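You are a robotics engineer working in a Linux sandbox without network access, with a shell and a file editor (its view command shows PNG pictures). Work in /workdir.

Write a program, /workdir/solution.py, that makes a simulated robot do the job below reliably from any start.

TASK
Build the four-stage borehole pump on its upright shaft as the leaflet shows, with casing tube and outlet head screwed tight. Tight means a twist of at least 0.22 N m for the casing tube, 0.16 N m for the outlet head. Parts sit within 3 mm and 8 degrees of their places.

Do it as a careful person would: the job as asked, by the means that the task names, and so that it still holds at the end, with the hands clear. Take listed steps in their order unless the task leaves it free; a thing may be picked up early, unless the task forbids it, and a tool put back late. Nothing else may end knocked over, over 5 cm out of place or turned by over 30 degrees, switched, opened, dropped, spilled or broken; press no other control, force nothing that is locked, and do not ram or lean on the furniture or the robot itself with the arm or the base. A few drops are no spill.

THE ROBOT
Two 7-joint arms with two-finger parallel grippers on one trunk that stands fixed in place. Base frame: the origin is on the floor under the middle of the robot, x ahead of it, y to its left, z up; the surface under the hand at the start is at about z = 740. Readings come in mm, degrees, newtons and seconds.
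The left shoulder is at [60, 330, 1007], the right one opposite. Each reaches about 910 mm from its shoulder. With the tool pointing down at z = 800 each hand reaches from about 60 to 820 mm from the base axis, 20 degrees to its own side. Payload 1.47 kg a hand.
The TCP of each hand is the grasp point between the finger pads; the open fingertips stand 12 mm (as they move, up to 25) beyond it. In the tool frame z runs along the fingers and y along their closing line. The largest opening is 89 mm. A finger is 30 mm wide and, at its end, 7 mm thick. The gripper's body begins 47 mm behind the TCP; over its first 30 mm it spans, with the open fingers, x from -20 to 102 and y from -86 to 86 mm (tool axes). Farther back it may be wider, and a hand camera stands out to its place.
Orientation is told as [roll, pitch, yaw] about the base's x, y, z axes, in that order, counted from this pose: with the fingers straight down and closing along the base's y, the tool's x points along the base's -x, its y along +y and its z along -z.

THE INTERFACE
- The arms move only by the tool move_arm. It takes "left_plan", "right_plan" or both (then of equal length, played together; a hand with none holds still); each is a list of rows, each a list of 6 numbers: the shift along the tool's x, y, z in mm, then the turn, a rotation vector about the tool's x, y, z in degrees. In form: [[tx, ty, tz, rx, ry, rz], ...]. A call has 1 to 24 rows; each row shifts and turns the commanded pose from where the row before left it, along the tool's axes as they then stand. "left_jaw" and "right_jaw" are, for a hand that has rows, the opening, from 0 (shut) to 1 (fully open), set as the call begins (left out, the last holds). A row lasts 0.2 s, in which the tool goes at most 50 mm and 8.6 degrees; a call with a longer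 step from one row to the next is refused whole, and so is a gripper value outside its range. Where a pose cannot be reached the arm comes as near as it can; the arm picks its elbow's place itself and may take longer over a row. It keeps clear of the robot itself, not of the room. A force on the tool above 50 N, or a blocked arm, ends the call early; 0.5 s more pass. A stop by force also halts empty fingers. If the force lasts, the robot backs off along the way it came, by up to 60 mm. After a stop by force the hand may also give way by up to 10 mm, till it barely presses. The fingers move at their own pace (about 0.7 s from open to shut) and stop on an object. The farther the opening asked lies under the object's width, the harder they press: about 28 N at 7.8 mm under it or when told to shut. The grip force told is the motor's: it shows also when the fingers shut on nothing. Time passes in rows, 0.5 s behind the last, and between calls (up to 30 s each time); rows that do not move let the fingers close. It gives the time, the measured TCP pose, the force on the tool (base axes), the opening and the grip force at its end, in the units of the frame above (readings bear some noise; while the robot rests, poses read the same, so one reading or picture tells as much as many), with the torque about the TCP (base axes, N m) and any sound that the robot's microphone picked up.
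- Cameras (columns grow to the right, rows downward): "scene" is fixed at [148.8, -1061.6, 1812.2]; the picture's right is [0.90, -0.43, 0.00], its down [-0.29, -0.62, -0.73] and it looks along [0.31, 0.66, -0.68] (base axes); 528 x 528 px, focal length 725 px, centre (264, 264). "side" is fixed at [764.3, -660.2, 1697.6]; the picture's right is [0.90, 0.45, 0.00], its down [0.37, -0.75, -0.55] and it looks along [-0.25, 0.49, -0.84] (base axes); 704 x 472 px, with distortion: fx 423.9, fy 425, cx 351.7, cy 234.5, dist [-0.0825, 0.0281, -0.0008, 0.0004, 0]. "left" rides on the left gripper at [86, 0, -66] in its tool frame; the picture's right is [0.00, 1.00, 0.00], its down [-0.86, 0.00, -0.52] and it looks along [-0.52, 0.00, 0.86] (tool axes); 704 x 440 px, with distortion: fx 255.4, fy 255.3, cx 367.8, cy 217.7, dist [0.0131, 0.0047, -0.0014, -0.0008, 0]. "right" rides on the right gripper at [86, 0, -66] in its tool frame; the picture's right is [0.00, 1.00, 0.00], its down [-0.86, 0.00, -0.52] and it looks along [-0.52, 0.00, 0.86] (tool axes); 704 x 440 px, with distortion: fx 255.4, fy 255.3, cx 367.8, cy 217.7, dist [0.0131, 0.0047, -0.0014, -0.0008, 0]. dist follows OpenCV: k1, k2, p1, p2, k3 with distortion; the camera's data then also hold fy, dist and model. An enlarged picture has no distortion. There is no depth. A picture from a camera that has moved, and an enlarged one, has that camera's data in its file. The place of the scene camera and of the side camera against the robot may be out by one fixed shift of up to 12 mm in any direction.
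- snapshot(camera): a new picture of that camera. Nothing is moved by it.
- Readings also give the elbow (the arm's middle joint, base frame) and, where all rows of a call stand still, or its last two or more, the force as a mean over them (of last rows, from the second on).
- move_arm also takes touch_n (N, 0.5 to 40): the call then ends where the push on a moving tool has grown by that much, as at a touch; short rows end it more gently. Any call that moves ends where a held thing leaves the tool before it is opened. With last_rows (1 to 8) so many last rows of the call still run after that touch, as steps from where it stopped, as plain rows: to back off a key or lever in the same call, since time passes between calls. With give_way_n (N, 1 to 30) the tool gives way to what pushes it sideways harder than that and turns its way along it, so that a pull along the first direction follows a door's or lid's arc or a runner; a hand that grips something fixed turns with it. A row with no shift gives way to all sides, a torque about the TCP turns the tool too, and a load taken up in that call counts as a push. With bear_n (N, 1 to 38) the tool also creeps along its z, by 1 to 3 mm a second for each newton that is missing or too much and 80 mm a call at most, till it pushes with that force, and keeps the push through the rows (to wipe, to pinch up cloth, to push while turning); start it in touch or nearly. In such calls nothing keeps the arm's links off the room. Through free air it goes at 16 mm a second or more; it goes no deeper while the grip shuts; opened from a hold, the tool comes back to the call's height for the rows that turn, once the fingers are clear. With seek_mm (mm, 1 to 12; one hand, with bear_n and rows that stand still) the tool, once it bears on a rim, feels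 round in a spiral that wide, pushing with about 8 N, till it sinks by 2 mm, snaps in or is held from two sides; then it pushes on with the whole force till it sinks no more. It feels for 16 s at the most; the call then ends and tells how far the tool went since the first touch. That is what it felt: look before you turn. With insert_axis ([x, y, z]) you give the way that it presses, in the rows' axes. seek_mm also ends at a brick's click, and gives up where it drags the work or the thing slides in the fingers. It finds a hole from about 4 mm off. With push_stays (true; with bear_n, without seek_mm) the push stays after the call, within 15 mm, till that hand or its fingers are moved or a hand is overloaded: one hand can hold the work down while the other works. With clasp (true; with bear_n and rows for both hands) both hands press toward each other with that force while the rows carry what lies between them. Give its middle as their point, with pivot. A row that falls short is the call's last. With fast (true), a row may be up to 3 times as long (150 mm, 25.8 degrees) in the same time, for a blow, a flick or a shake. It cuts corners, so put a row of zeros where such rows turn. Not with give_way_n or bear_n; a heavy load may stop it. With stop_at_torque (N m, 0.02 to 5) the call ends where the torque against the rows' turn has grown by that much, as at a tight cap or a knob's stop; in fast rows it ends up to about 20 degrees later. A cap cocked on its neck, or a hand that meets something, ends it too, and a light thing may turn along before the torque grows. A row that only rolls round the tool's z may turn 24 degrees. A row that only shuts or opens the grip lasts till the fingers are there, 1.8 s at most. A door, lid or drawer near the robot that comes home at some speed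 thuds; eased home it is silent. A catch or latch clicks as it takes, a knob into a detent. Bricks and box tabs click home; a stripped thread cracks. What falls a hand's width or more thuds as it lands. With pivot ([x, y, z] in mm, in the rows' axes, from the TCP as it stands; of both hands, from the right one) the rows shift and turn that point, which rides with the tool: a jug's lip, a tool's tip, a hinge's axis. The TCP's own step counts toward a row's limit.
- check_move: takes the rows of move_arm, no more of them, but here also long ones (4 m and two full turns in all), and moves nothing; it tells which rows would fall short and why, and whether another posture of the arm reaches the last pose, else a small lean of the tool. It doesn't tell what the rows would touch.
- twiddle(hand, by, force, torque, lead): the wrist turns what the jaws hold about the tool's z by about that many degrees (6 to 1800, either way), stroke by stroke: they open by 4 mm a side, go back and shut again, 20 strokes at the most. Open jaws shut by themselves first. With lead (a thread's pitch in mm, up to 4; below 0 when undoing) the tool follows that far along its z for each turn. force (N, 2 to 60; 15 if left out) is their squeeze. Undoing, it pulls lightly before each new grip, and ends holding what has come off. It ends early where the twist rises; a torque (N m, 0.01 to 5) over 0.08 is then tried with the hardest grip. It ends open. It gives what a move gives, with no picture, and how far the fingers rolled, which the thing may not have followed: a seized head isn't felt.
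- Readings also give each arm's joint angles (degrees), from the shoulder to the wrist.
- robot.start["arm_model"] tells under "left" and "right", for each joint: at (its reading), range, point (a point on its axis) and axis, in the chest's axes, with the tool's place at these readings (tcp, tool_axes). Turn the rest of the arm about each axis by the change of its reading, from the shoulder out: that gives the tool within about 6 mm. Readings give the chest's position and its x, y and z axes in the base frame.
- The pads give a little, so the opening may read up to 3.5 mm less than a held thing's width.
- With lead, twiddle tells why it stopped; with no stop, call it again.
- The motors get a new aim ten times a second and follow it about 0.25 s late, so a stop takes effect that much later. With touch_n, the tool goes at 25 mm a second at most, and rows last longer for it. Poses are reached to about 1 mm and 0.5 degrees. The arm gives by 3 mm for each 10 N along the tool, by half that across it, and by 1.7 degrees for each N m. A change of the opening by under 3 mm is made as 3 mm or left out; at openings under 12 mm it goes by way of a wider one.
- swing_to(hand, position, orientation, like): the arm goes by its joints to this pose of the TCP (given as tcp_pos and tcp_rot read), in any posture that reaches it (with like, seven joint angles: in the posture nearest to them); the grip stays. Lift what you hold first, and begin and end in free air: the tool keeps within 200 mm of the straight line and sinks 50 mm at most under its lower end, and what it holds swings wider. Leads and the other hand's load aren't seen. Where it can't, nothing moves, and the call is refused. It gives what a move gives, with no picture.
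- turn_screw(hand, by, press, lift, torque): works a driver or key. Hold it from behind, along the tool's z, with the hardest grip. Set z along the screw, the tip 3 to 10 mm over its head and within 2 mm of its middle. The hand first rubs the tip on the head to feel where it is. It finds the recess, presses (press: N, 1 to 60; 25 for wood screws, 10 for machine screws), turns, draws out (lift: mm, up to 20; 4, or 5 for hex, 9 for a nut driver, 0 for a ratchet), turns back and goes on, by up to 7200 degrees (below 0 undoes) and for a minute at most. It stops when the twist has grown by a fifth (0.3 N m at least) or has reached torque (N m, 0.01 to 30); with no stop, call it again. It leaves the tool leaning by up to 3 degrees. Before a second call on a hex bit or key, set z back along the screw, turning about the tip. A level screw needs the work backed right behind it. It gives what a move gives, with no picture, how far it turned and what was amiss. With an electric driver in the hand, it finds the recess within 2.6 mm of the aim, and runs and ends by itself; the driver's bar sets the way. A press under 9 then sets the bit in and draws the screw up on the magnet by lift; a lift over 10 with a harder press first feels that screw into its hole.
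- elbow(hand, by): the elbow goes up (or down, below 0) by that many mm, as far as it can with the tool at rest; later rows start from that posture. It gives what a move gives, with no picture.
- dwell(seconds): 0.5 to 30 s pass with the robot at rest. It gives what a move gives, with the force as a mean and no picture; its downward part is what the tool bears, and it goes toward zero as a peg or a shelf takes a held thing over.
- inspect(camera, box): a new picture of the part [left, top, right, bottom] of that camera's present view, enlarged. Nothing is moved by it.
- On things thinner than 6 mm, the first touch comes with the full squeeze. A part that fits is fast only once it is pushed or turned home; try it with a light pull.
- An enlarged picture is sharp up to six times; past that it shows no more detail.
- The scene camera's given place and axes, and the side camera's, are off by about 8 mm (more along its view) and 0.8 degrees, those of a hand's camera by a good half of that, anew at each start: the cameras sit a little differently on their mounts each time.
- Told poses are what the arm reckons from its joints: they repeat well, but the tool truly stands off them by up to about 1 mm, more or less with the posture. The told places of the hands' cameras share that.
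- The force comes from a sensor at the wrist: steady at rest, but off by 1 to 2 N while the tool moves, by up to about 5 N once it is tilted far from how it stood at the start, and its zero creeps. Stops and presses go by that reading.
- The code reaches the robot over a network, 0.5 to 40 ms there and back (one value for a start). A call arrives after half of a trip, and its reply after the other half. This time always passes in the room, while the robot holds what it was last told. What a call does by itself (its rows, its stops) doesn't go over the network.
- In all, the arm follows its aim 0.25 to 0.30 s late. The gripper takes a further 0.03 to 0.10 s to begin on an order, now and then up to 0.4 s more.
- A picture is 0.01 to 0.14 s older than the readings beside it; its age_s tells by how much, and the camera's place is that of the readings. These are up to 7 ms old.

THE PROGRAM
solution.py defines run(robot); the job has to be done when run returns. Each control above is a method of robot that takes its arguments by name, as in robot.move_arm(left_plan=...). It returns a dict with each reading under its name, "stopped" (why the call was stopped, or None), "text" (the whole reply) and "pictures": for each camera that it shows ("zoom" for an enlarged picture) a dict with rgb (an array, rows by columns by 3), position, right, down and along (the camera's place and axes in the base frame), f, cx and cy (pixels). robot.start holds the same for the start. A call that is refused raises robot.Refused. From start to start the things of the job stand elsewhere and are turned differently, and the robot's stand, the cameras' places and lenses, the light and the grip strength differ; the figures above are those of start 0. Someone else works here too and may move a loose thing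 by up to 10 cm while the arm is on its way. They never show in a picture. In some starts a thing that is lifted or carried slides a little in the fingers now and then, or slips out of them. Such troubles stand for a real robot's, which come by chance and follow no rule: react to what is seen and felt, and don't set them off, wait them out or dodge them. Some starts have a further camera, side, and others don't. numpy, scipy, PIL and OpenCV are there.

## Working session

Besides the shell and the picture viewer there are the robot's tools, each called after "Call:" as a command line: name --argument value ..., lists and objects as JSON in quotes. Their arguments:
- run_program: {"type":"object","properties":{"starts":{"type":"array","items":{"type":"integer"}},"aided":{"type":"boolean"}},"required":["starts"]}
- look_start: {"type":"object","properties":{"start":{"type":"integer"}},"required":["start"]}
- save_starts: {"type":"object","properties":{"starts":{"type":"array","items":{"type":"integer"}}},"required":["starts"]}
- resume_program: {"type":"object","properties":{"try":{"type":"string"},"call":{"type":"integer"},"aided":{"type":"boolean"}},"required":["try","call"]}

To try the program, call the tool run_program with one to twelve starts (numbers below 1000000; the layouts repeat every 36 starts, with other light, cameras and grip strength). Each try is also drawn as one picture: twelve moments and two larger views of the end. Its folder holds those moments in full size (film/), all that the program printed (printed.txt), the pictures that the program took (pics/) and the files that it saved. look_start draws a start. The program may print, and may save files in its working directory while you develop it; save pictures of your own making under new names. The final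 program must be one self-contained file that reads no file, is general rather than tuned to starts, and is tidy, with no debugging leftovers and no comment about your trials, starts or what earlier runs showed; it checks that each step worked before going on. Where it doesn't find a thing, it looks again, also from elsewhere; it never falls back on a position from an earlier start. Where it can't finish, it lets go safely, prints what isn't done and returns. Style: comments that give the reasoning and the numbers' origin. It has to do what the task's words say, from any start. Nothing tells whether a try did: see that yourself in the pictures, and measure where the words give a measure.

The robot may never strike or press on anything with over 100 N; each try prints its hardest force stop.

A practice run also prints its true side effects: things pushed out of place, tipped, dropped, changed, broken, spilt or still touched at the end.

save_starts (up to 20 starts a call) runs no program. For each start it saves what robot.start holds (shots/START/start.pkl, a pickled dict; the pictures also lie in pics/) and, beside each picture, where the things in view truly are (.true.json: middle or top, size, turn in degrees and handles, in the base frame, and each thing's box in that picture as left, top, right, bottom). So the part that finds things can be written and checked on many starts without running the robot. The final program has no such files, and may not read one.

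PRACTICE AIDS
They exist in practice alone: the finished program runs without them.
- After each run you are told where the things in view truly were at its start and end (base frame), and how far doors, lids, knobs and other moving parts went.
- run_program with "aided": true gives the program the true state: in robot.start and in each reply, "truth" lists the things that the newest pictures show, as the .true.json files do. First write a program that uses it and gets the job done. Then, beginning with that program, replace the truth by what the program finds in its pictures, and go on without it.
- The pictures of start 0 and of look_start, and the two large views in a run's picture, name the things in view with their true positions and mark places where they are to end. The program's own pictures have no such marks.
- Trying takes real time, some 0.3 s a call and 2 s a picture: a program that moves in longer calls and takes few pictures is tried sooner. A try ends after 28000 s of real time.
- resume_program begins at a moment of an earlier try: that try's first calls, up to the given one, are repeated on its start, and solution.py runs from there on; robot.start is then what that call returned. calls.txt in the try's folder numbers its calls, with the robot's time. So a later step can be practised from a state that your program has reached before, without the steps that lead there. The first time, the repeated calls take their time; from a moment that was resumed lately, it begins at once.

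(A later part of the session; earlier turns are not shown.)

```bash
cd /workdir; sed -n 900,1380p solution.py
```

```text
    def pedestal(self):
        """Points along the arm's pedestal, and round its shoulder, which is some 20 mm thicker."""
        shoulder = self.chain.shoulder
        return np.vstack([np.linspace(at_height(shoulder, BENCH), shoulder, 6), shoulder + circle(22, 0, 8)])

    def parked_arm(self):
        """Points along the arm, from the shoulder to the camera, as it stands when parked."""
        tcp, tool, points, _ = (value[0] for value in self.chain.forward(self.chain.solve(*self.parking)[0]))
        corners = np.array([*points[[0, 3, 4, 6]], tcp, tcp + tool @ CAMERA_ON_TOOL])
        return np.linspace(corners[:-1], corners[1:], 6).reshape(-1, 3)

    def clearance(self, room, joints, opening=None, grip=None):
        """For rows of postures: the least gap at the fingers, at the rest of the hand and at the arm."""
        tcp, tool, points, axes = self.chain.forward(np.reshape(joints, (-1, 7)))
        balls = hand_balls(self.opening if opening is None else opening)
        centres = tcp[:, None] + balls[:, :3] @ tool.transpose(0, 2, 1)
        gaps = room.gaps(centres, balls[:, 3])
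        body = slice(FINGER_BALLS, None)
        gaps[:, body] = np.minimum(gaps[:, body], centres[:, body, 2] - balls[body, 3] - BENCH)
        if grip:
            load = grip.balls()
            gaps = np.hstack([gaps, room.gaps(tcp[:, None] + load[:, :3] @ tool.transpose(0, 2, 1), load[:, 3])])
        # The forearm lies along joint 5's axis, 343 mm long, and is thickest at the wrist.
        wrist, elbow = points[:, 4], points[:, 3]
        along = axes[:, 4] * np.sign(np.sum(axes[:, 4] * (elbow - wrist), 1, keepdims=True))
        arm = np.stack([wrist + along * far for far in range(0, 350, 57)] + [elbow], 1)
        radii = np.array([62, 58, 52, 48, 48, 48, 48, 65])
        arm_gaps = np.minimum(room.gaps(arm, radii), arm[..., 2] - radii - BENCH)
        return gaps[:, :FINGER_BALLS].min(1), gaps[:, FINGER_BALLS:].min(1), arm_gaps.min(1)

    def carrying_costs(self, room, joints, grip, stops):
        """Costs of the worst posture and the tightest gap on straight lines from that posture through the
        stops, and of the end. Each stop is a pair of TCPs and tool axes, with a row for each way to be judged."""
        joints = np.tile(joints, (len(stops[0][0]), 1))
        tcp, tool = self.chain.forward(joints)[:2]
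        worst = np.zeros((2, len(joints)))
        for next_tcp, next_tool in stops:
            spin = turn_of(tool.transpose(0, 2, 1) @ next_tool)
            steps = 1 + int(np.linalg.norm([(next_tcp - tcp) / 60, spin / 15], axis=-1).max())
            for share in np.arange(1, steps + 1) / steps:
                joints, reached = self.chain.solve(tcp + share * (next_tcp - tcp), tool @ turn(share * spin), joints)
                gaps = self.clearance(room, joints, grip.width, grip)
                costs = posture_cost(joints) + OUT_OF_REACH * ~reached, shortage(gaps)
                worst = np.maximum(worst, costs)
            tcp, tool = next_tcp, next_tool
        return np.sum(worst + costs, 0)

    # ---- moves by the joints

    def swing(self, tcp, tool, joints):
        angles = Rotation.from_matrix(tool @ HAND_AT_ZERO).as_euler("xyz", degrees=True)
        reply = self.robot.swing_to(hand=self.name, position=tcp.tolist(), orientation=angles.tolist(),
                                    like=joints.tolist())
        self.aim = tcp, tool
        self.read(reply)
        if self.stopped:
            raise Setback("the hand was stopped on its way")

    def travel(self, room, tcp, tool, joints=None):
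        """Take the empty hand to a pose by a way that is clear: a swing, with a straight rise
        before it and a straight descent after it where that is needed.

        Swings also put the arm back into a chosen posture; in rows alone, elbow and wrist
        drift until a joint is at its limit."""
        tcp = np.array(tcp, float)
        if joints is None:
            joints = self.chain.solve(tcp, tool)[0][0]
        # A swing keeps clear of the robot itself, but a straight rise can run into the other arm.
        room, body = Room(room.blocks, room.leaflet), Room([], body=room.body)
        here, there = np.min(self.clearance(room, [self.joints, joints]), 0)
        if there < 0:
            raise Setback(f"the {self.name} hand has no room there")
        # The way should be 30 mm clear, or no tighter than its ends are.
        wanted = min(30.0, here - 3, there - 3)
        end, last = tcp, joints
        for height in (0, 950, 1000, 1050, 1100, 1150):
            start, higher = (at_height(point, max(point[2], height)) for point in (self.aim[0], tcp))
            first, posture = self.chain.solve([start, higher], [self.aim[1], tool], [self.joints, joints])[0]
            # At the very edge of its reach, the robot would take some quite other posture.
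            if posture[3] > STRETCHED + 10:
                end, last = higher, posture
            postures = np.linspace([self.joints, first, last], [first, last, joints], 25).reshape(-1, 7)
            lowest = self.chain.forward(postures)[0][:, 2].min()
            before, risen = np.min(self.clearance(body, [self.joints, first]), 0)
            if (np.min(self.clearance(room, postures)) < wanted or lowest < min(tcp[2], self.tcp[2]) - 15
                    or risen < min(before, 0) - 10):
                continue
            if start[2] > self.aim[0][2] and not self.line(start):
                raise Setback("the hand was stopped on its way")
            try:
                self.swing(end, tool, last)
            except self.robot.Refused:
                continue
            if end[2] > tcp[2]:
                self.go(tcp, within=4)
            return
        raise Setback(f"the {self.name} hand finds no clear way")

    # ---- pictures

    def pixels(self, points):
        """Roughly where the camera now sees these points; the lens distorts little."""
        across = np.array([0.0, 1.0, 0.0])
        axes = self.tool @ np.column_stack([across, np.cross(CAMERA_LOOK, across), CAMERA_LOOK])
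        local = (points - self.tcp - self.tool @ CAMERA_ON_TOOL) @ axes - self.mount[:3]
        return local[..., :2] / local[..., 2:] * self.camera["f"] + [self.camera["cx"], self.camera["cy"]]

    def picture(self, box):
        reply = self.robot.inspect(camera=self.name, box=[int(round(edge)) for edge in box])
        return reply["pictures"]["zoom"]

    def wide_picture(self):
        """The middle of the camera's view, down to the fingertips."""
        middle, tips = self.pixels(self.tcp + self.tool @ [FINGER_HALF_WIDTH, 0, finger_reach(self.opening)])
        return self.picture([middle - 220, 0, middle + 220, tips - 6])

    def close_up(self, point, radius):
        """An enlarged view that holds a ball of this radius round the point."""
        size = np.array(self.camera["rgb"].shape[1::-1])
        ray = unit(point - self.tcp - self.tool @ CAMERA_ON_TOOL)
        across = np.array([self.tool[:, 1], unit(np.cross(ray, self.tool[:, 1]))])
        pixels = self.pixels(point + radius * np.vstack([across, -across]))
        # Beyond six times, enlarging shows no more.
        half = size / 2 * np.clip((np.ptp(pixels, axis=0) / size).max(), 1 / 6, 1)
        middle = np.clip((pixels.min(0) + pixels.max(0)) / 2, half, size - half)
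        return View(self.picture([*(middle - half), *(middle + half)]), self.mount, self.wood)

    def calibrate(self, pictures):
        """Learn the camera's mount and the bench's colour, if these pictures agree well enough."""
        wood = np.median(np.vstack([picture["rgb"].reshape(-1, 3) for picture in pictures]), 0)
        mount, error = find_mount([View(picture, np.zeros(6), wood) for picture in pictures])
        # The arm's own errors leave up to about 1 mm; the more they do, the more pictures have to even them out.
        if error < 0.1 * len(pictures):
            self.mount, self.wood = mount, wood


# ------------------------------------------------------------ the bench's map

# Places of the right hand's camera (x, y, z, heading, lean) for a look round; the left hand's are
# their mirror image. They see every spot twice or more, lie well above all that stands on the
# bench, and differ enough in heading, lean and height to tell the camera's mount.
SURVEY = ((430, -420, 1130, -30, 10), (740, -400, 1120, -20, 16), (560, -300, 1060, 80, 16),
          (720, -150, 1120, 10, 22), (560, -80, 1180, -50, 25), (430, -150, 1130, 20, 16))
SECOND_SURVEY = ((400, -280, 1080, 10, 16), (600, -470, 1080, -40, 16), (800, -330, 1100, 0, 25),
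                 (660, -250, 1060, 40, 16), (680, 0, 1080, 30, 22), (440, 0, 1080, 50, 16))
FRONT_SURVEY = ((330, -400, 1130, -20, 0), (300, -200, 1130, 60, 8), (130, -70, 1130, 90, 10), (110, 70, 1110, 90, 16))


def exposure(spots):
    """How much nearer than 300 mm to an edge of the bench these spots are: round parts can roll off."""
    return np.maximum(np.maximum(BENCH_FRONT + 300 - spots[..., 0], np.abs(spots[..., 1]) - FIELD[1, 1] + 300), 0)


class Bench:
    """What is known of the things on the bench, kept up to date by looking."""

    def __init__(self, hands):
        self.hands = hands
        self.things = []                      # loose parts
        self.lifted = []                      # the last one that was lifted, as it stood
        self.stack = []                       # parts on the pump, as (kind, height of its foot)
        self.axis = None                      # foot of the pump's axis
        self.leaflet = None
        self.plate, self.trays = [], []       # blocks
        self.traces = {}                      # for a kind that is missing, places that have its colour
        self.tried = []                       # hands and places of their wrists, in the step at hand
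        self.visited = []                     # places gone to for a part since one was last got hold of

    def stack_top(self):
        return max(height + kind.height for kind, height in [(BASE, 0), *self.stack])

    def top(self):
        """Height of the tallest thing on the bench, the leaflet aside."""
        return max(SHAFT_TOP, self.stack_top())

    def needed(self):
        """Kinds of the parts that should be loose on the bench."""
        return [kind for kind, _ in STEPS[len(self.stack):]]

    def all_of(self, kind):
        return [thing for thing in self.things if thing.kind is kind]

    def other(self, hand):
        return self.hands[self.hands[0] is hand]

    def room(self, hand=None, without=None, pump=True):
        """The obstacles, with the robot's body as that hand meets it, if one is given.
        Until the pump is found, all the bench is taken to be as tall as its shaft."""
        if self.axis is None:
            return Room([block((0, 0), SHAFT_TOP, 2000)])
        # Other people's work, which is not mapped, begins about 700 mm to either side of the pump.
        blocks = self.trays + [block(self.axis + [200, side * 890, 0], 400, 0, 700, 400) for side in (1, -1)]
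        for thing in self.things:
            radius = thing.kind.radius
            shape = (0, thing.length(), 2 * radius, bearing(thing.axis)) if thing.lies() else (radius,)
            if thing is not without:
                blocks.append(block(thing.foot, thing.top(), *shape))
        if pump:
            blocks += [block(self.axis, 22, 35), block(self.axis, self.stack_top(), 30),
                       block(self.axis, SHAFT_TOP, SHAFT_RADIUS), *self.plate]
        body = np.vstack([hand.pedestal(), self.other(hand).pedestal(), self.other(hand).parked_arm()]) if hand else ()
        return Room(blocks, self.leaflet, body)

    def repeats(self, hand, tcps, tools):
        """Cost of poses that are like one that has been tried in vain, so that a new try differs."""
        wrists = tcps - WRIST_TO_TCP * tools[..., 2]
        return sum(8.0 * (np.linalg.norm(wrists - wrist, axis=-1) < 90)
                   for name, wrist in self.tried if name == hand.name)

    def visits(self, foot):
        return sum(np.linalg.norm((foot - other)[:2]) < 15 for other in self.visited)

    def fresh_traces(self, kind):
        """Where a missing part of this kind may yet be."""
        return [foot for foot in self.traces.get(kind, [])[:6]
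                if self.missing()[kind] and foot[0] > BENCH_FRONT and not self.visits(foot)]

    def park(self, hand):
        """Take the hand up and aside, out of the other one's way."""
        if np.linalg.norm(hand.tcp - hand.parking[0]) > 10:
            hand.travel(self.room(hand), *hand.parking)

    def call(self, hand, tcp, tool, joints=None):
        """Bring this hand, open, to a pose, with the other one out of its way."""
        self.park(self.other(hand))
        hand.jaws(FULL_OPENING)
        hand.travel(self.room(hand), tcp, tool, joints)

    def tour(self, hand, places):
        """Pictures from those of these places of the camera that the hand gets to."""
        pictures = []
        for x, y, z, heading, lean in places:
            tool = attitude(-hand.side * heading, lean)
            try:
                self.call(hand, np.array([x, -hand.side * y, z]) - tool @ CAMERA_ON_TOOL, tool)
            except Setback:
                continue
            pictures.append(hand.wide_picture())
        return pictures

    def survey(self):
        """Map the bench; look from further places if one of the needed parts is not found."""
        pictures = {hand: [] for hand in self.hands}
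        for places in (SURVEY, SECOND_SURVEY, FRONT_SURVEY):
            for hand in self.hands:
                pictures[hand] += self.tour(hand, places)
                if hand.wood is None and pictures[hand]:
                    hand.calibrate(pictures[hand])
            if all(hand.wood is not None for hand in self.hands):
                self.draw_map([View(picture, hand.mount, hand.wood)
                               for hand in self.hands for picture in pictures[hand]])
                if self.leaflet and not self.missing():
                    return
        if any(hand.wood is None for hand in self.hands):
            raise Setback("the cameras cannot be calibrated")
        if self.axis is None:
            raise Setback("the pump's base is not found")

    def missing(self):
        return Counter(self.needed()) - Counter(thing.kind for thing in self.things)

    def draw_map(self, views):
        if self.axis is None:
            bases = find_standing(views, [BASE])
            if not bases:
                return
            self.axis = bases[0].foot
            self.plate = find_plate(views, self.axis)
        self.leaflet = find_leaflet(views, self.axis) or self.leaflet
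        self.trays = find_trays(views)
        known, self.things = [thing for thing in self.lifted + self.things if thing.kind is TUBE and thing.sure], []
        self.add(find_standing(views, set(self.needed())))
        # What is still missing has been dropped, or is the tube.
        self.add(thing for thing in find_standing(views, set(self.missing()), BENCH + PLATE_HEIGHT)
                 if Room(self.plate).gaps(thing.foot, thing.kind.radius) < 0)
        for kind in self.missing().elements():
            self.traces[kind] = find_traces(views, kind, self.room(self.hands[0]))
            self.add(filter(None, [find_lying(views, kind, self.traces[kind])]))
        # Which end of the tube is its top does not show, but is remembered unless it has turned much.
        for old, thing in itertools.product(known, self.things):
            along = old.axis @ thing.axis
            if thing.kind is TUBE and abs(along) > 0.7:
                thing.axis, thing.sure = np.sign(along) * thing.axis, True

    def add(self, things):
        """Put on the map as many of these as are missing, the clearest first."""
        for thing in sorted(things, key=lambda thing: -thing.score):
            if (self.missing()[thing.kind] and np.linalg.norm(thing.foot - self.axis) > 28 + thing.kind.radius
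                    and all(np.linalg.norm(thing.foot - other.foot) > other.kind.radius for other in self.things)):
                self.things.append(thing)

    def add_newcomers(self, view, near):
        """Add what this view shows near there in places that were free: someone may have moved a part."""
        room = self.room()
        newcomers = [thing for thing in find_standing([view], {thing.kind for thing in self.things} - {TUBE})
                     if np.linalg.norm(thing.foot - near) < 130 and room.gaps(thing.foot + UP, thing.kind.radius) > -3]
        self.things += newcomers
        return newcomers

    @staticmethod
    def free_spots(room, kind, near, count=5):
        """Places with room all round for a part and the fingers, spread out, the handiest first."""
        spots = np.array([[x, y, BENCH] for x in range(400, 720, 20) for y in range(-460, 461, 20)], float)
        gaps = room.gaps(spots + UP, kind.radius)
        spots = spots[gaps >= min(52 + kind.height / 2, np.percentile(gaps, 97))]
        chosen = []
        for spot in sorted(spots, key=lambda spot: np.linalg.norm(spot - near) + 3 * exposure(spot)):
            if all(np.linalg.norm(spot - other) > 110 for other in chosen):
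                chosen.append(spot)
        return np.array(chosen[:count])


# ------------------------------------------------------------ planning a grasp

# With the fingers leaning by 44 degrees, the shaft passes in front of the palm, so that a part can
# be carried all the way home, and the hand's camera stands almost straight above the part.
LEAN = 44.0
FITTING_LEANS = LEAN, 40, 50
HEADROOM = 20.0                               # under a part as it is carried over the pump
NUDGE = 55.0                                  # takes a ring right off another one
LOW_FLIGHT = 75.0                             # clears the lying tube and all other loose parts


@dataclass(frozen=True)
class Hold:
    """A way to take a part that is to be turned about the fingers' closing line."""
    lean: float         # of the fingers as they take it
    end_lean: float     # and as they let it go
    pad: tuple          # the point of the pads that takes it: its x, and how far behind the tips
    place: float = 0    # on the part's axis: from the middle of its wall towards the end that is on top


# The tube is held as near its middle as the palm allows, so that it does not droop.
TUBE_UP = [Hold(lean, end_lean, (0, 12), place) for lean, end_lean, place
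           in ((-22, 68, 15), (-12, 78, 15), (0, 90, 18), (30, -60, 15), (40, -50, 26))]
TUBE_DOWN = [Hold(lean, lean - 90, (0, 12), place) for lean, place in ((78, 15), (68, 15), (60, 21))]
# Beyond leans of 62 and -43 degrees the hand meets the bench. That is enough to take a ring past its
# tipping point; the head has to be laid on its side first.
RING_OVER = [Hold(62, -43, (-15, 2.3))]
RING_UP = [Hold(-30, 60, (-12, 2)), Hold(60, -30, (12, 2))]
BUSH_UP = [Hold(0, 60, (-11, 3))]
DISC_UP = [Hold(62, -38, (-3.5, 3)), Hold(-30, 62, (-3.5, 3))]
HEAD_UP = [Hold(62, -38, (-3, 6)), Hold(-30, 62, (-3, 6))]
HEAD_DOWN = [Hold(44, -27, (0, 8)), Hold(62, -9, (0, 8))]
# A fallen part that cannot be turned where it lies is first taken to a better spot.
AS_IT_LIES = [Hold(0, 0, (0, 4))]


@dataclass
class Grasp:
    cost: float
    thing: Thing = None
    hand: Hand = None
    tool: np.ndarray = None
    offset: np.ndarray = None                 # of the TCP from the thing's foot
    opening: float = None
    joints: np.ndarray = None
    grip: Grip = None
    slant: np.ndarray = field(default_factory=UP.copy)    # the hand's way down to it, backwards, per mm of height


def cheapest(grasps):
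    return min(grasps, key=lambda grasp: grasp.cost, default=Grasp(OUT_OF_REACH))


def judge_poses(bench, room, hand, thing, offsets, tools, opening, slants=UP):
    """Costs of taking a thing from these poses, coming from high above, and the postures there."""
    joints, reached = hand.chain.solve(thing.foot + offsets, tools)
    above = at_height(thing.foot, BENCH) + (bench.top() + HEADROOM) * slants + offsets
    raised, also = hand.chain.solve(above, tools, joints)
    gaps = hand.clearance(room, joints, opening)
    costs = np.max([posture_cost(joints + share * (raised - joints)) for share in (0, 0.5, 1)], 0)
    costs += shortage(gaps) + shortage(hand.clearance(room, raised, FULL_OPENING))
    costs += bench.repeats(hand, thing.foot + offsets, tools)
    costs[~reached | ~also | (np.min(gaps, 0) < 0)] = OUT_OF_REACH
    return costs, joints


def upright_grasps(bench, thing, leans=FITTING_LEANS, lows=(0,), pump=True):
    """For each hand and opening, the best way to take an upright part with one of these leans.
    The fingers go as low as they may on that kind, or down to one of `lows` if that is higher."""
    kind, grasps = thing.kind, []
    ways = np.meshgrid(np.arange(-180.0, 180, 7.5), leans, np.unique(np.maximum(lows, kind.low)))
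    headings, leans, lows = (values.ravel() for values in ways)
    # The pads' lowest corners take it a little behind its middle, where their edges have risen
    # by 1.8 mm at most; higher up on a part they have no such room.
    tools = attitude(headings, leans)
    behind = np.where(lows > kind.low, 0, 1.8 / np.tan(np.radians(np.maximum(leans, 22))))
    offsets = np.outer(lows, UP) - behind[:, None] * level(headings) - tools @ finger_edge(kind.width)
    for hand, play in itertools.product(bench.hands, (16, 9)):
        room = bench.room(hand, without=thing, pump=pump)
        costs, joints = judge_poses(bench, room, hand, thing, offsets, tools, kind.width + play)
        costs += np.abs(leans - LEAN) / 8 + (16 - play) / 3 + lows - kind.low
        i = costs.argmin()
        grip = Grip(kind, kind.width, -offsets[i] @ tools[i], UP @ tools[i])
        grasps.append(Grasp(costs[i], thing, hand, tools[i], offsets[i], kind.width + play, joints[i], grip))
    return grasps


def moving_grasps(bench, thing):
    """Ways to take a part that is only to be set down again. The fingers may then lean less, or
    more to keep the camera off the pump, and may stay above the pump's plate."""
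    if thing.upright():
        return upright_grasps(bench, thing, (62, 54, LEAN, 31, 20, 12, 4), (0, PLATE_HEIGHT + 1.5))
    if thing.lies():
        holds = {TUBE: TUBE_UP, HEAD: HEAD_UP, IMPELLER: DISC_UP, POPPET: DISC_UP, SPACER: BUSH_UP, SLEEVE: BUSH_UP}
        return turning_grasps(bench, thing, holds.get(thing.kind, RING_UP) + AS_IT_LIES)
    return turning_grasps(bench, thing, {TUBE: TUBE_DOWN, HEAD: HEAD_DOWN}.get(thing.kind, RING_OVER))


def turning_grasps(bench, thing, holds):
    """Ways to take a part by these holds, each with the cost of then setting it down turned."""
    kind, grasps, width = thing.kind, [], 2 * thing.kind.radius
    ways = np.arange(-180.0, 180, 15), [0]
    if thing.lies():
        # Tilted round the part's axis, the hand reaches up to 150 mm farther, or keeps off something tall.
        ways = bearing(thing.axis) + np.array([0, 180]), [0, -14, 14, -20, 20, -26, 26, -32, 32, -38, 38]
    headings, tilts = (values.ravel() for values in np.meshgrid(*ways))
    tilting = turn(np.outer(tilts, thing.axis))
    slants = tilting[:, :, 2] / tilting[:, 2:, 2]
    tips = np.array([[x * FINGER_HALF_WIDTH, y * (opening / 2 + FINGER_THICKNESS), finger_reach(opening)]
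                     for x in (1, -1) for y in (1, -1) for opening in (width, width + 16)])
    wall = thing.middle() - thing.foot + (kind.wall().mean() - kind.height / 2) * thing.axis
    for hand, hold in itertools.product(bench.hands, holds):
        room = bench.room(hand, without=thing)
        tools = tilting @ attitude(headings, np.full(len(headings), hold.lean))
        upward = UP @ attitude(0, hold.end_lean)
        # The end of the axis that is on top, for a part that lies once it has been turned.
        senses = np.sign((tools @ upward if thing.lies() else np.tile(UP, (len(tools), 1))) @ thing.axis)
        pad = [hold.pad[0], 0, finger_reach(width) - hold.pad[1]]
        offsets = wall + np.outer(hold.place * senses, thing.axis) - tools @ pad
        # A tilted hand stays back, as far as the pads allow, so that the lower finger clears the bench.
        back = np.maximum(2 - offsets[:, 2] - (tools[:, 2] @ tips.T).min(1), 0) / -tools[:, 2, 2] * (tilts != 0)
        offsets -= back[:, None] * tools[:, :, 2]
        costs, joints = judge_poses(bench, room, hand, thing, offsets, tools, width + 16, slants)
        costs += np.abs(tilts) / 3 + np.abs(back) + OUT_OF_REACH * (np.abs(back) > hold.pad[1] / 2)
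        costs += max(hold.place - 15, 0)      # the farther from its middle, the more a tube droops
        for i in np.argsort(costs)[:2]:
            if costs[i] >= OUT_OF_REACH:
                break
            axis = thing.axis @ tools[i] * (-1 if senses[i] < 0 and thing.lies() and not thing.sure else 1)
            if thing.lies() and axis @ upward < 0.3:
                costs[i] += 40                # it will have to be turned again
            middle = (thing.middle() - thing.foot - offsets[i]) @ tools[i]
            grip = Grip(kind, width, middle - kind.height / 2 * axis, axis, upward)
            cost = costs[i] + setting_plan(bench, room, hand, joints[i], grip)[0]
            grasps.append(Grasp(cost, thing, hand, tools[i], offsets[i], width + 16, joints[i], grip, slants[i]))
    return grasps


def uprighted(tool, direction):
    """The tool's axes, turned by the least that makes this direction of the tool point up."""
    return Rotation.align_vectors([UP], [tool @ direction])[0].as_matrix() @ tool


def setting_plan(bench, room, hand, joints, grip):
    """The best way, from that posture, to set what the hand holds down on a free spot: its cost,
    the TCP at the touch, the height at which it is carried, and the tool's axes."""
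    tcp, held = (value[0] for value in hand.chain.forward(joints[None])[:2])
    tool = uprighted(held, grip.axis if grip.upward is None else grip.upward)
    ways = itertools.product(bench.free_spots(room, grip.kind, tcp), (LOW_FLIGHT, bench.top() + HEADROOM),
                             range(-120, 121, 30))
    spots, heights, turns = (np.array(column) for column in zip(*ways))
    spins = turn(np.outer(turns, UP))
    ends, tools = spots - spins @ grip.bottom(tool), spins @ tool
    starts = tcp + np.outer(np.maximum(BENCH + heights - (tcp + grip.bottom(held))[2], 0), UP)
    stops = [(starts, np.tile(held, (len(starts), 1, 1))), (ends + np.outer(heights, UP), tools), (ends, tools)]
    # Short, low ways that end far from the bench's edges are liked best.
    costs = hand.carrying_costs(room, joints, grip, stops) + exposure(spots) / 15
    costs += np.linalg.norm(ends - tcp, axis=1) / 300 + np.abs(turns) / 100 + heights / 50
    best = costs.argmin()
    return costs[best], ends[best], heights[best], tools[best]


# ------------------------------------------------------ picking up, setting down

def locate(view, thing, reach):
    """Correct a thing's place by this view, which has to show it within `reach` of there."""
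    if thing.lies():
        seen = fit_lying([view], thing.kind, thing.foot, bearing(thing.axis), reach)
```

```bash
cd /workdir; sed -n 1380,1840p solution.py
```

```text
        seen = fit_lying([view], thing.kind, thing.foot, bearing(thing.axis), reach)
        foot, score, there = seen.foot, seen.score, seen.score > 0.3
    else:
        # Rings score 0.7 or more and bare wood next to nothing; a lying part's outline is fainter.
        foot, score = fit([view], round_outline(thing.rings()), thing.foot, (reach, reach, 0))
        there = score > 0.5
    if not there:
        raise Setback("it is not where it was")
    thing.foot = foot


def come_above(bench, grasp, height):
    """Bring the open hand to where it would be with the part lifted to this height."""
    hand, foot = grasp.hand, grasp.thing.foot
    bench.tried.append((hand.name, foot + grasp.offset - WRIST_TO_TCP * grasp.tool[:, 2]))
    bench.visited.append(foot)
    above = at_height(foot, BENCH) + height * grasp.slant + grasp.offset
    bench.call(hand, above, grasp.tool, hand.chain.solve(above, grasp.tool, grasp.joints)[0][0])


def approach(bench, grasp):
    """Bring the hand high over a part and look at it. Returns whether all is as mapped."""
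    hand, thing = grasp.hand, grasp.thing
    come_above(bench, grasp, bench.top() + HEADROOM)
    view, upright = hand.close_up(thing.focus(), thing.extent() + 16), thing.upright()
    if thing.kind.underside and not thing.lies():
        # It may have been dropped, and from afar its two faces look much alike.
        faces = [replace(thing, axis=axis) for axis in (UP, -UP)]
        thing.axis = max(faces, key=lambda face: fit([view], round_outline(face.rings()), face.foot, (6, 6, 0))[1]).axis
    locate(view, thing, 6)
    return not bench.add_newcomers(hand.close_up(thing.focus(), 110), thing.foot) and thing.upright() == upright


def pick_up(bench, grasp):
    """Close the fingers on the part that the hand has approached."""
    hand, thing, kind = grasp.hand, grasp.thing, grasp.thing.kind
    hand.go(thing.foot + grasp.offset + LOW_FLIGHT * grasp.slant, within=4, opening=grasp.opening)
    if not thing.upright():
        # From lower down, the camera would see it at too flat an angle, or not at all.
        locate(hand.close_up(thing.focus(), thing.extent() + 25), thing, 4)
    # The last stretch is felt, from above the tallest loose thing.
    if not hand.line(thing.foot + grasp.offset, touch_n=TOUCH):
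        raise Setback("something is in the fingers' way")
    if thing.upright():
        view = hand.close_up(thing.focus(), kind.radius + 10)
        locate(view, thing, 4)
        if kind is IMPELLER:
            grasp.grip.flats = level(find_bore(view, thing.foot, 0, 30)) @ hand.tool
    if np.linalg.norm(thing.foot + grasp.offset - hand.tcp) > 1.2:
        hand.go(thing.foot + grasp.offset)
    hand.take(grasp.grip)
    # The jaws centre the part along their closing line.
    hand.grip.foot += (thing.foot + grasp.offset - hand.tcp) @ hand.tool * [1, 0, 1]
    bench.things.remove(thing)
    bench.lifted, bench.visited = [thing], []


def find_bore(view, foot, heading, reach):
    """The heading of one of the flats in an impeller's bore."""
    start = *(foot + IMPELLER.height * UP), heading
    (*_, heading), score = fit([view], polygon_outline(6, BORE_APOTHEM), start, (1, 1, 0, reach))
    if score < 0.35:
        raise Setback("its bore does not show")
    return heading


def set_down(bench, hand):
    """Set what the hand holds down on a free spot of the bench. Returns whether it is known to
    rest there as it was held, and has not been left to tip over."""
    grip = hand.grip
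    _, end, height, tool = setting_plan(bench, bench.room(hand), hand, hand.joints, grip)
    hand.lift(height)
    hand.go(end + height * UP, tool, within=4)
    if not hand.feel_down(height + OVERSHOOT):
        raise Setback("it does not touch the bench")
    axis = hand.tool @ grip.axis
    rest = max((UP, -UP, grip.kind.toppled(bearing(axis))), key=lambda rest: rest @ axis)
    bench.things.append(Thing(grip.kind, at_height(hand.bottom(), BENCH), rest, sure=True))
    hand.jaws(FULL_OPENING)
    hand.rise(end[2] + 90)
    return axis @ rest > np.cos(np.radians(5))


def nudge(bench, thing):
    """Push a part a little way with the fingertips. That frees one which cannot be taken, or
    not even made out, because it leans on something or lies against it."""
    turns = np.arange(0.0, 360, 30)
    ways, headings, leans, lows = (values.ravel() for values in np.meshgrid(turns, turns, (10, LEAN, 60), (3, 9)))
    tools, ways = attitude(headings, leans), level(ways)
    touch = np.outer(lows, UP) - thing.extent() * ways - tools @ finger_edge(0)
    starts, goals, choices = touch - 16 * ways, thing.foot + NUDGE * ways, []
    for hand in bench.hands:
        costs, joints = judge_poses(bench, bench.room(hand), hand, thing, starts, tools, 0)
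        room = bench.room(hand, without=thing)
        for far in np.linspace(0, NUDGE, 3):
            costs += judge_poses(bench, room, hand, thing, touch + far * ways, tools, 0)[0] / 3
        # It should come to lie in the open, not nearer to an edge, and well within the arm's reach.
        costs += exposure(goals) / 15 + lows / 3 - np.minimum(room.gaps(goals + UP, thing.extent()), 40)
        costs += np.maximum(np.linalg.norm(goals - hand.chain.shoulder, axis=1) - 750, 0)
        i = costs.argmin()
        choices.append((Grasp(costs[i], thing, hand, tools[i], starts[i], 0, joints[i]), ways[i]))
    push, way = min(choices, key=lambda choice: choice[0].cost)
    if push.cost > OUT_OF_REACH / 4:
        bench.visited.append(thing.foot)
        raise Setback("it cannot be reached")
    hand, start = push.hand, thing.foot + push.offset
    come_above(bench, push, bench.top() + HEADROOM)
    hand.go(start + LOW_FLIGHT * UP, within=4, opening=0)
    if hand.line(start, touch_n=TOUCH):
        hand.line(start + (16 + NUDGE) * way, touch_n=2 * TOUCH)
        hand.line(hand.aim[0] - 10 * way)
    hand.lift(bench.top() + HEADROOM)


# ------------------------------------------------------------ building the pump

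SEATED = 1.7            # heights by touch are good to 1.4 mm; a part that rides on a rim is 3 mm high
ABSENT = 6.0            # where a part is not there, the fingers go 8 mm lower or more
TRIES = 10              # of one step in a row
MOST_UNDONE = 12        # parts taken off again, in all
MOST_HANDLINGS = 8      # of one part on the bench, in one try

# What shows the axis once the shaft's tip is covered.
GUIDES = {SPIDER: SLEEVE, SEAT: SPIDER, POPPET: SEAT, TUBE: SEAT, HEAD: TUBE}


class Builder:
    """Carries out the leaflet's steps."""

    def __init__(self, robot):
        self.robot = robot
        self.hands = [Hand(robot, "right"), Hand(robot, "left")]
        self.bench = Bench(self.hands)
        self.loose = False                    # whether the last part that went on has yet to be tightened
        self.unwanted = 0                     # so many of the last parts have to come off again
        self.undone = 0
        self.flats = 0.0                      # heading of one of the shaft's flats

    def left_to_do(self):
        """The steps from here to the end, as (words, method)."""
        stack = [kind for kind, _ in self.bench.stack]
        kept = len(stack) - self.unwanted
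        steps = [(f"take off the {kind.name}", self.take_off) for kind in reversed(stack[kept:])]
        if self.loose and not self.unwanted:
            steps.append((f"tighten the {stack[-1].name}", self.tighten))
        for kind, _ in STEPS[kept:]:
            steps.append((f"fit the {kind.name}", self.fit))
            if kind in TIGHT:
                steps.append((f"tighten the {kind.name}", self.tighten))
        return steps

    def build(self):
        """Do what is left to do, until all is done or a step has failed time and again."""
        failures = 0
        while self.left_to_do() and failures < TRIES and self.undone <= MOST_UNDONE:
            words, step = self.left_to_do()[0]
            try:
                if failures or self.bench.axis is None:
                    self.clear_hands()
                    self.bench.survey()
                step()
                failures, self.bench.tried = 0, []
            except (Setback, self.robot.Refused) as why:
                print(f"{words}: {why}")
                failures += 1

    def clear_hands(self):
        """Take the hands straight up out of whatever they are in, and set down what they hold."""
        for hand in self.hands:
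            if not hand.grip:
                hand.jaws(hand.opening + 10)
            hand.lift(self.bench.top() + HEADROOM)
            if hand.grip:
                set_down(self.bench, hand)

    def withdraw(self):
        """Leave the hands empty and clear of the work."""
        for _ in range(3):
            try:
                self.clear_hands()
                for hand in self.hands:
                    self.bench.park(hand)
                return
            except (Setback, self.robot.Refused) as why:
                print(f"take the hands aside: {why}")

    # ---- adding a part

    def fit(self):
        """Put the next part on the pump."""
        bench = self.bench
        kind, height = STEPS[len(bench.stack)]
        # A part that left the fingers and is not on the bench may have gone down the shaft. Once that
        # has been looked into, another of its kind is taken, or a trace of it is followed up.
        otherwise = bench.visits(bench.axis) and (bench.all_of(kind) or bench.fresh_traces(kind))
        if bench.missing()[kind] and not otherwise:
            hand, axis = self.come_over_pump(kind, height), bench.axis
            excess = self.press(hand, kind, height)
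        else:
            hand = self.fetch(kind)
            axis = self.bring_over(hand, height)
            excess = self.lower(hand, axis, height)
            if kind is HEAD and excess < -THREAD_TRAVEL / 2:
                self.reject(1, "the head finds no thread, so the tube is upside down")
                self.clear_hands()
                return
            hand.jaws(hand.opening + 8)
            if abs(excess) > SEATED:
                excess = self.press(hand, kind, height)
        hand.rise(hand.tcp[2] + bench.top() + HEADROOM - height - max(excess, 0))
        if excess < -ABSENT:
            raise Setback("it is not in its place")
        placed = excess < SEATED and self.shows_in_place(hand, kind, axis + height * UP)
        bench.stack.append((kind, height if placed else height + excess))
        self.loose = kind in TIGHT
        if not placed:
            self.reject(1, f"the {kind.name} has not gone home")

    def reject(self, count, why):
        print(why.capitalize())
        self.unwanted = count

    def fetch(self, kind):
        """Pick up a part of this kind, ready to be fitted; returns the hand that holds it. One that
        is not upright is first turned, and one that is hard to get at is stood on a free spot."""
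        bench, moved = self.bench, False
        for _ in range(MOST_HANDLINGS):
            if bench.fresh_traces(kind):
                bench.things.append(Thing(kind, bench.fresh_traces(kind)[0]))
                nudge(bench, bench.things[-1])
                bench.survey()
            things = bench.all_of(kind)
            if not things:
                raise Setback("it is not found")
            upright = [thing for thing in things if thing.upright()]
            grasp = fitting = cheapest(grasp for thing in upright for grasp in upright_grasps(bench, thing))
            # A grasp with room to spare costs under 5, one with the fingers all but touching 30.
            if fitting.cost > 15 and not moved:
                moving = cheapest(grasp for thing in things for grasp in moving_grasps(bench, thing))
                grasp = moving if moving.cost < fitting.cost - 8 else fitting
            if grasp.cost > 60:
                # It may have fallen against another part, which then has to go first.
                near = [other for other in bench.things if other.kind is not kind
                        and any(np.linalg.norm(other.foot - thing.foot) < other.extent() + 70 for thing in things)]
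                grasp = cheapest([grasp, *(grasp for other in near for grasp in moving_grasps(bench, other))])
            if grasp.cost >= OUT_OF_REACH or bench.visits(grasp.thing.foot) > 2:
                nudge(bench, things[0] if grasp.cost >= OUT_OF_REACH else grasp.thing)
                bench.survey()
            elif approach(bench, grasp):
                pick_up(bench, grasp)
                if grasp is fitting:
                    return grasp.hand
                moved = grasp.thing in upright
                if not set_down(bench, grasp.hand):
                    bench.survey()
        raise Setback("it does not come to stand upright")

    def bring_over(self, hand, height):
        """Bring the held part onto the axis, just above the pump and with its bore turned to fit.
        Part and axis are measured from one pose, so that the arm's and the camera's errors cancel."""
        bench, grip = self.bench, hand.grip
        hand.lift(bench.top() + HEADROOM)
        turns = np.arange(-150.0, 151, 10)
        if grip.kind is IMPELLER:
            turns = wrap(self.flats - bearing(hand.tool @ grip.flats), 60) + np.arange(-120, 121, 60)
        tools = turn(np.outer(turns, UP)) @ hand.aim[1]
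        homes = bench.axis + height * UP - tools @ grip.foot
        # The camera looks past the front of the part, or down through the tube.
        back = 0 if grip.kind is TUBE else grip.kind.radius + 16
        lookouts = homes + (bench.top() + 15 - height) * UP - back * level(bearing(tools[:, :, 1]) + 90)
        stops = (lookouts, tools), (homes, tools)
        costs = hand.carrying_costs(bench.room(hand, pump=False), hand.joints, grip, stops)
        best = np.argmin(costs + np.abs(turns) / 100)
        if costs[best] >= OUT_OF_REACH:
            raise Setback("it cannot be brought to the pump as it is held")
        hand.go(lookouts[best], tools[best], within=4)
        self.measure_load(hand)
        axis = self.find_axis(hand, grip.kind)
        tool = hand.aim[1]
        if grip.kind is IMPELLER:
            tool = turn(wrap(self.flats - bearing(hand.tool @ grip.flats), 60) * UP) @ tool
        tool = uprighted(tool, grip.axis)
        hand.go(axis + (bench.top() + 12) * UP - tool @ grip.foot, tool)
        return axis

    def measure_load(self, hand):
        """See where the part sits in the fingers."""
        grip, kind, expected = hand.grip, hand.grip.kind, hand.foot()
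        view = hand.close_up(Thing(kind, expected).focus(), kind.radius + 10)
        outline = held_outline(kind, hand.tool[:, 1])
        # From above, height shows only as size: to about 1.5 mm, and not at all for small parts.
        # So it counts as having slid up or down only where that fits clearly better.
        slides = np.arange(-9, 4, 1.5) if kind.radius > 10 else [0]
        fits = {slide: fit([view], outline, expected + slide * UP, (4, 4, 0)) for slide in slides}
        slide = max(slides, key=lambda slide: fits[slide][1] + 0.08 * (abs(slide) < 2))
        foot, score = fits[slide if abs(slide) > 2 else 0]
        if score < 0.4:
            raise Setback("it does not sit right in the fingers")
        if kind is TUBE:
            # Its lower rim shows from inside, and tells whether it hangs straight.
            rim, score = fit([view], round_outline([(kind.rings[0][0], 0)]), foot, (4, 4, 0))
            if score > 0.5:
                grip.axis, foot = unit(foot + kind.height * UP - rim) @ hand.tool, rim
        grip.foot = (foot - hand.tcp) @ hand.tool
        if kind is IMPELLER:
            grip.flats = level(find_bore(view, foot, bearing(hand.tool @ grip.flats), 12)) @ hand.tool

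    def find_axis(self, hand, kind):
        """The foot of the pump's axis as this hand's camera sees it."""
        axis = self.bench.axis
        if kind in GUIDES:
            guide = Thing(GUIDES[kind], axis + dict(self.bench.stack)[GUIDES[kind]] * UP)
            view = hand.close_up(guide.focus(), guide.kind.radius + 8)
            seen, score = fit([view], round_outline(guide.rings()[:2]), guide.foot, (4, 4, 0))
        else:
            view = hand.close_up(axis + SHAFT_TOP * UP, 15)
            # The tip is small against the 4 mm that it may be off, so the search is made in quarters.
            fits = [fit([view], polygon_outline(6, TIP_APOTHEM), (*(axis + [x, y, SHAFT_TOP]), 0), (2, 2, 0, 30))
                    for x in (-2, 2) for y in (-2, 2)]
            (*seen, self.flats), score = max(fits, key=lambda result: result[1])
        if score < 0.45:
            raise Setback("the pump's axis does not show")
        # Each sighting has its pose's error of a millimetre or two; their mean is better than the map.
        self.bench.axis = axis + at_height(seen - axis, 0) / 3
        return at_height(seen, BENCH)

    def lower(self, hand, axis, height):
        """Take the held part down the axis till it touches. Returns how far above its own height
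        that was; a little too high, it may be home all the same, having slid down in the fingers."""
        def excess():
            return hand.foot()[2] - BENCH - height
        for attempt in range(3):
            if attempt:
                hand.go(hand.tcp + at_height(axis - hand.foot(), 3))
            touched = hand.feel_down(excess() + OVERSHOOT)
            if not touched or abs(excess()) > SEATED:
                self.measure_load(hand)
            if touched and excess() < SEATED:
                break
        if not touched or excess() > 12:
            raise Setback("it does not go home")
        return excess()

    def come_over_pump(self, kind, height):
        """Bring an empty hand over the axis, as if it had brought this part, and return it."""
        bench = self.bench
        grasp = cheapest(upright_grasps(bench, Thing(kind, bench.axis + height * UP), pump=False))
        come_above(bench, grasp, max(bench.top(), height + kind.height) + 2 * HEADROOM - kind.low)
        return grasp.hand

    def press(self, hand, kind, height):
        """Press on a part with the fingertips' lowest edges; returns how far above its height it is."""
        if kind in (SLEEVE, POPPET):
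            return 0.0                        # a press could flick these off, and a picture tells enough
        radius, face, _ = kind.bands[0]
        # The tips' edges are 4 mm long, and have to pass the shaft, or the base's rim above the strainer.
        opening = kind.width - 3 if kind is STRAINER else max(2 * radius - 4, 2 * SHAFT_RADIUS + 1.5)
        goal = self.bench.axis + (height + face) * UP - hand.aim[1] @ finger_edge(opening)
        hand.go(at_height(hand.aim[0], max(hand.aim[0][2], goal[2] + 15)), within=4)
        hand.go(at_height(goal, hand.aim[0][2]), opening=max(opening, 4 * SHAFT_RADIUS))
        if hand.line(goal + 15 * UP, touch_n=TOUCH):
            hand.go(goal + 15 * UP, opening=opening)
            hand.feel_down(15 + OVERSHOOT)
        excess = hand.tcp[2] - goal[2]
        hand.go(hand.aim[0] + 4 * UP, within=4, opening=kind.width + 12)
        return excess

    def shows_in_place(self, hand, kind, home):
        hand.go(hand.aim[0] - 8 * level(bearing(hand.tool[:, 1]) + 90), within=4, opening=FULL_OPENING)
        view = hand.close_up(home + kind.height * UP, kind.radius + 12)
        foot, score = fit([view], round_outline(kind.rings), home, (3, 3, 4.5 if kind is HEAD else 0))
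        # The shaft hides half of the spacer, and some of an impeller.
        return score > {SPACER: 0.3, IMPELLER: 0.45}.get(kind, 0.6) and np.linalg.norm((foot - home)[:2]) < 3

    # ---- screwing, and taking off

    def tighten(self):
        """Turn the tube or the head down till it holds more than the twist asked."""
        kind, height = self.bench.stack[-1]
        # A third more than asked allows for the sensor's error and for the thread's settling.
        turned, stopped = self.twiddle(1, TIGHT[kind] * 4 / 3)
        if stopped and "rose to the torque" not in stopped:
            raise Setback("the turning was stopped")
        if not stopped:
            self.reject(2 if kind is HEAD else 1, f"the {kind.name} finds no thread")
        elif turned < 0.6 * 360 * THREAD_TRAVEL / THREAD_LEAD:
            self.reject(1, f"the {kind.name} jams on its thread")
        else:
            self.bench.stack[-1], self.loose = (kind, height - THREAD_TRAVEL), False

    def twiddle(self, sense, torque):
        """Turn the tube or the head from above until something ends that, or for twice as long as
        its thread can be, and let go of it. Returns how far it has turned, and why that ended."""
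        bench = self.bench
        kind, height = bench.stack[-1]
        # The pads then lie on the tube's wall below its thread, or on the head's flats.
        tcp = bench.axis + (height + kind.height - (12 if kind is TUBE else -8)) * UP
        tools = attitude(np.arange(-180.0, 180, 5), np.zeros(72))
        choices = []
        for hand in self.hands:
            joints, reached = hand.chain.solve(np.tile(tcp, (len(tools), 1)), tools)
            # With the last joint at zero, the strokes can be long in both directions.
            costs = posture_cost(joints) + (joints[:, 6] / 20) ** 2 + OUT_OF_REACH * ~reached
            choices.append((costs.min(), hand, tools[costs.argmin()], joints[costs.argmin()]))
        _, hand, tool, joints = min(choices, key=lambda choice: choice[0])
        bench.call(hand, tcp + 60 * UP, tool, hand.chain.solve(tcp + 60 * UP, tool, joints)[0][0])
        if not hand.line(tcp, touch_n=TOUCH, opening=kind.width + 20):
            raise Setback("something is in the fingers' way")
        turned = 0
        for _ in range(3):
            reply = self.robot.twiddle(hand=hand.name, by=sense * 720, force=20, torque=torque,
                                       lead=sense * THREAD_LEAD)
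            hand.read(reply)
            hand.aim = hand.tcp, hand.tool
            turned += abs(reply["fingers rolled"])
            if hand.stopped:
                break
        hand.jaws(FULL_OPENING)
        hand.rise(hand.tcp[2] + 60)
        return turned, reply["stopped"]

    def take_off(self):
        """Take the last part off the pump again, and set it down."""
        bench = self.bench
        kind, height = bench.stack[-1]
        if kind in TIGHT:
            self.twiddle(-1, 3 * TIGHT[kind])
            height = dict(STEPS)[kind]
        hand = self.come_over_pump(kind, height)
        tcp = bench.axis + (height + kind.low) * UP - hand.aim[1] @ finger_edge(kind.width)
        hand.go(at_height(tcp, hand.aim[0][2]), opening=kind.width + 12)
        hand.line(tcp, touch_n=TOUCH)
        # From here on it counts as a loose part, wherever it may be.
        bench.stack.pop()
        self.unwanted, self.undone, self.loose = self.unwanted - 1, self.undone + 1, False
        upward, foot = UP @ hand.tool, (bench.axis + height * UP - hand.tcp) @ hand.tool
        # The tube's ends look alike, but only one takes the head: it goes back on the other way up.
        foot, axis = (foot + kind.height * upward, -upward) if kind is TUBE else (foot, upward)
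        hand.take(Grip(kind, kind.width, foot, axis, upward))
        bench.lifted = [Thing(kind, bench.axis, hand.tool @ hand.grip.axis, sure=True)]
        if kind in TIGHT:
            # Having been let go, it may have caught the start of its thread; a little turn back frees it.
            back = turn(16 * UP)
            hand.line(bench.axis + back @ (hand.aim[0] - bench.axis) + 2 * UP, back @ hand.aim[1])
        # Slowly, so that nothing under it is dragged along.
        if not hand.line(hand.aim[0] + (bench.top() + 5 - height) * UP, touch_n=2 * TOUCH):
            hand.jaws(hand.opening + 10)
            bench.stack.append((kind, height))
            self.unwanted += 1
            raise Setback("it does not come off")
        self.clear_hands()


def run(robot):
    builder = Builder(robot)
    builder.build()
    builder.withdraw()
    left = [words for words, _ in builder.left_to_do()]
    print("Not done: " + ", ".join(left) if left else "The pump is built; casing tube and outlet head are tight.")
```

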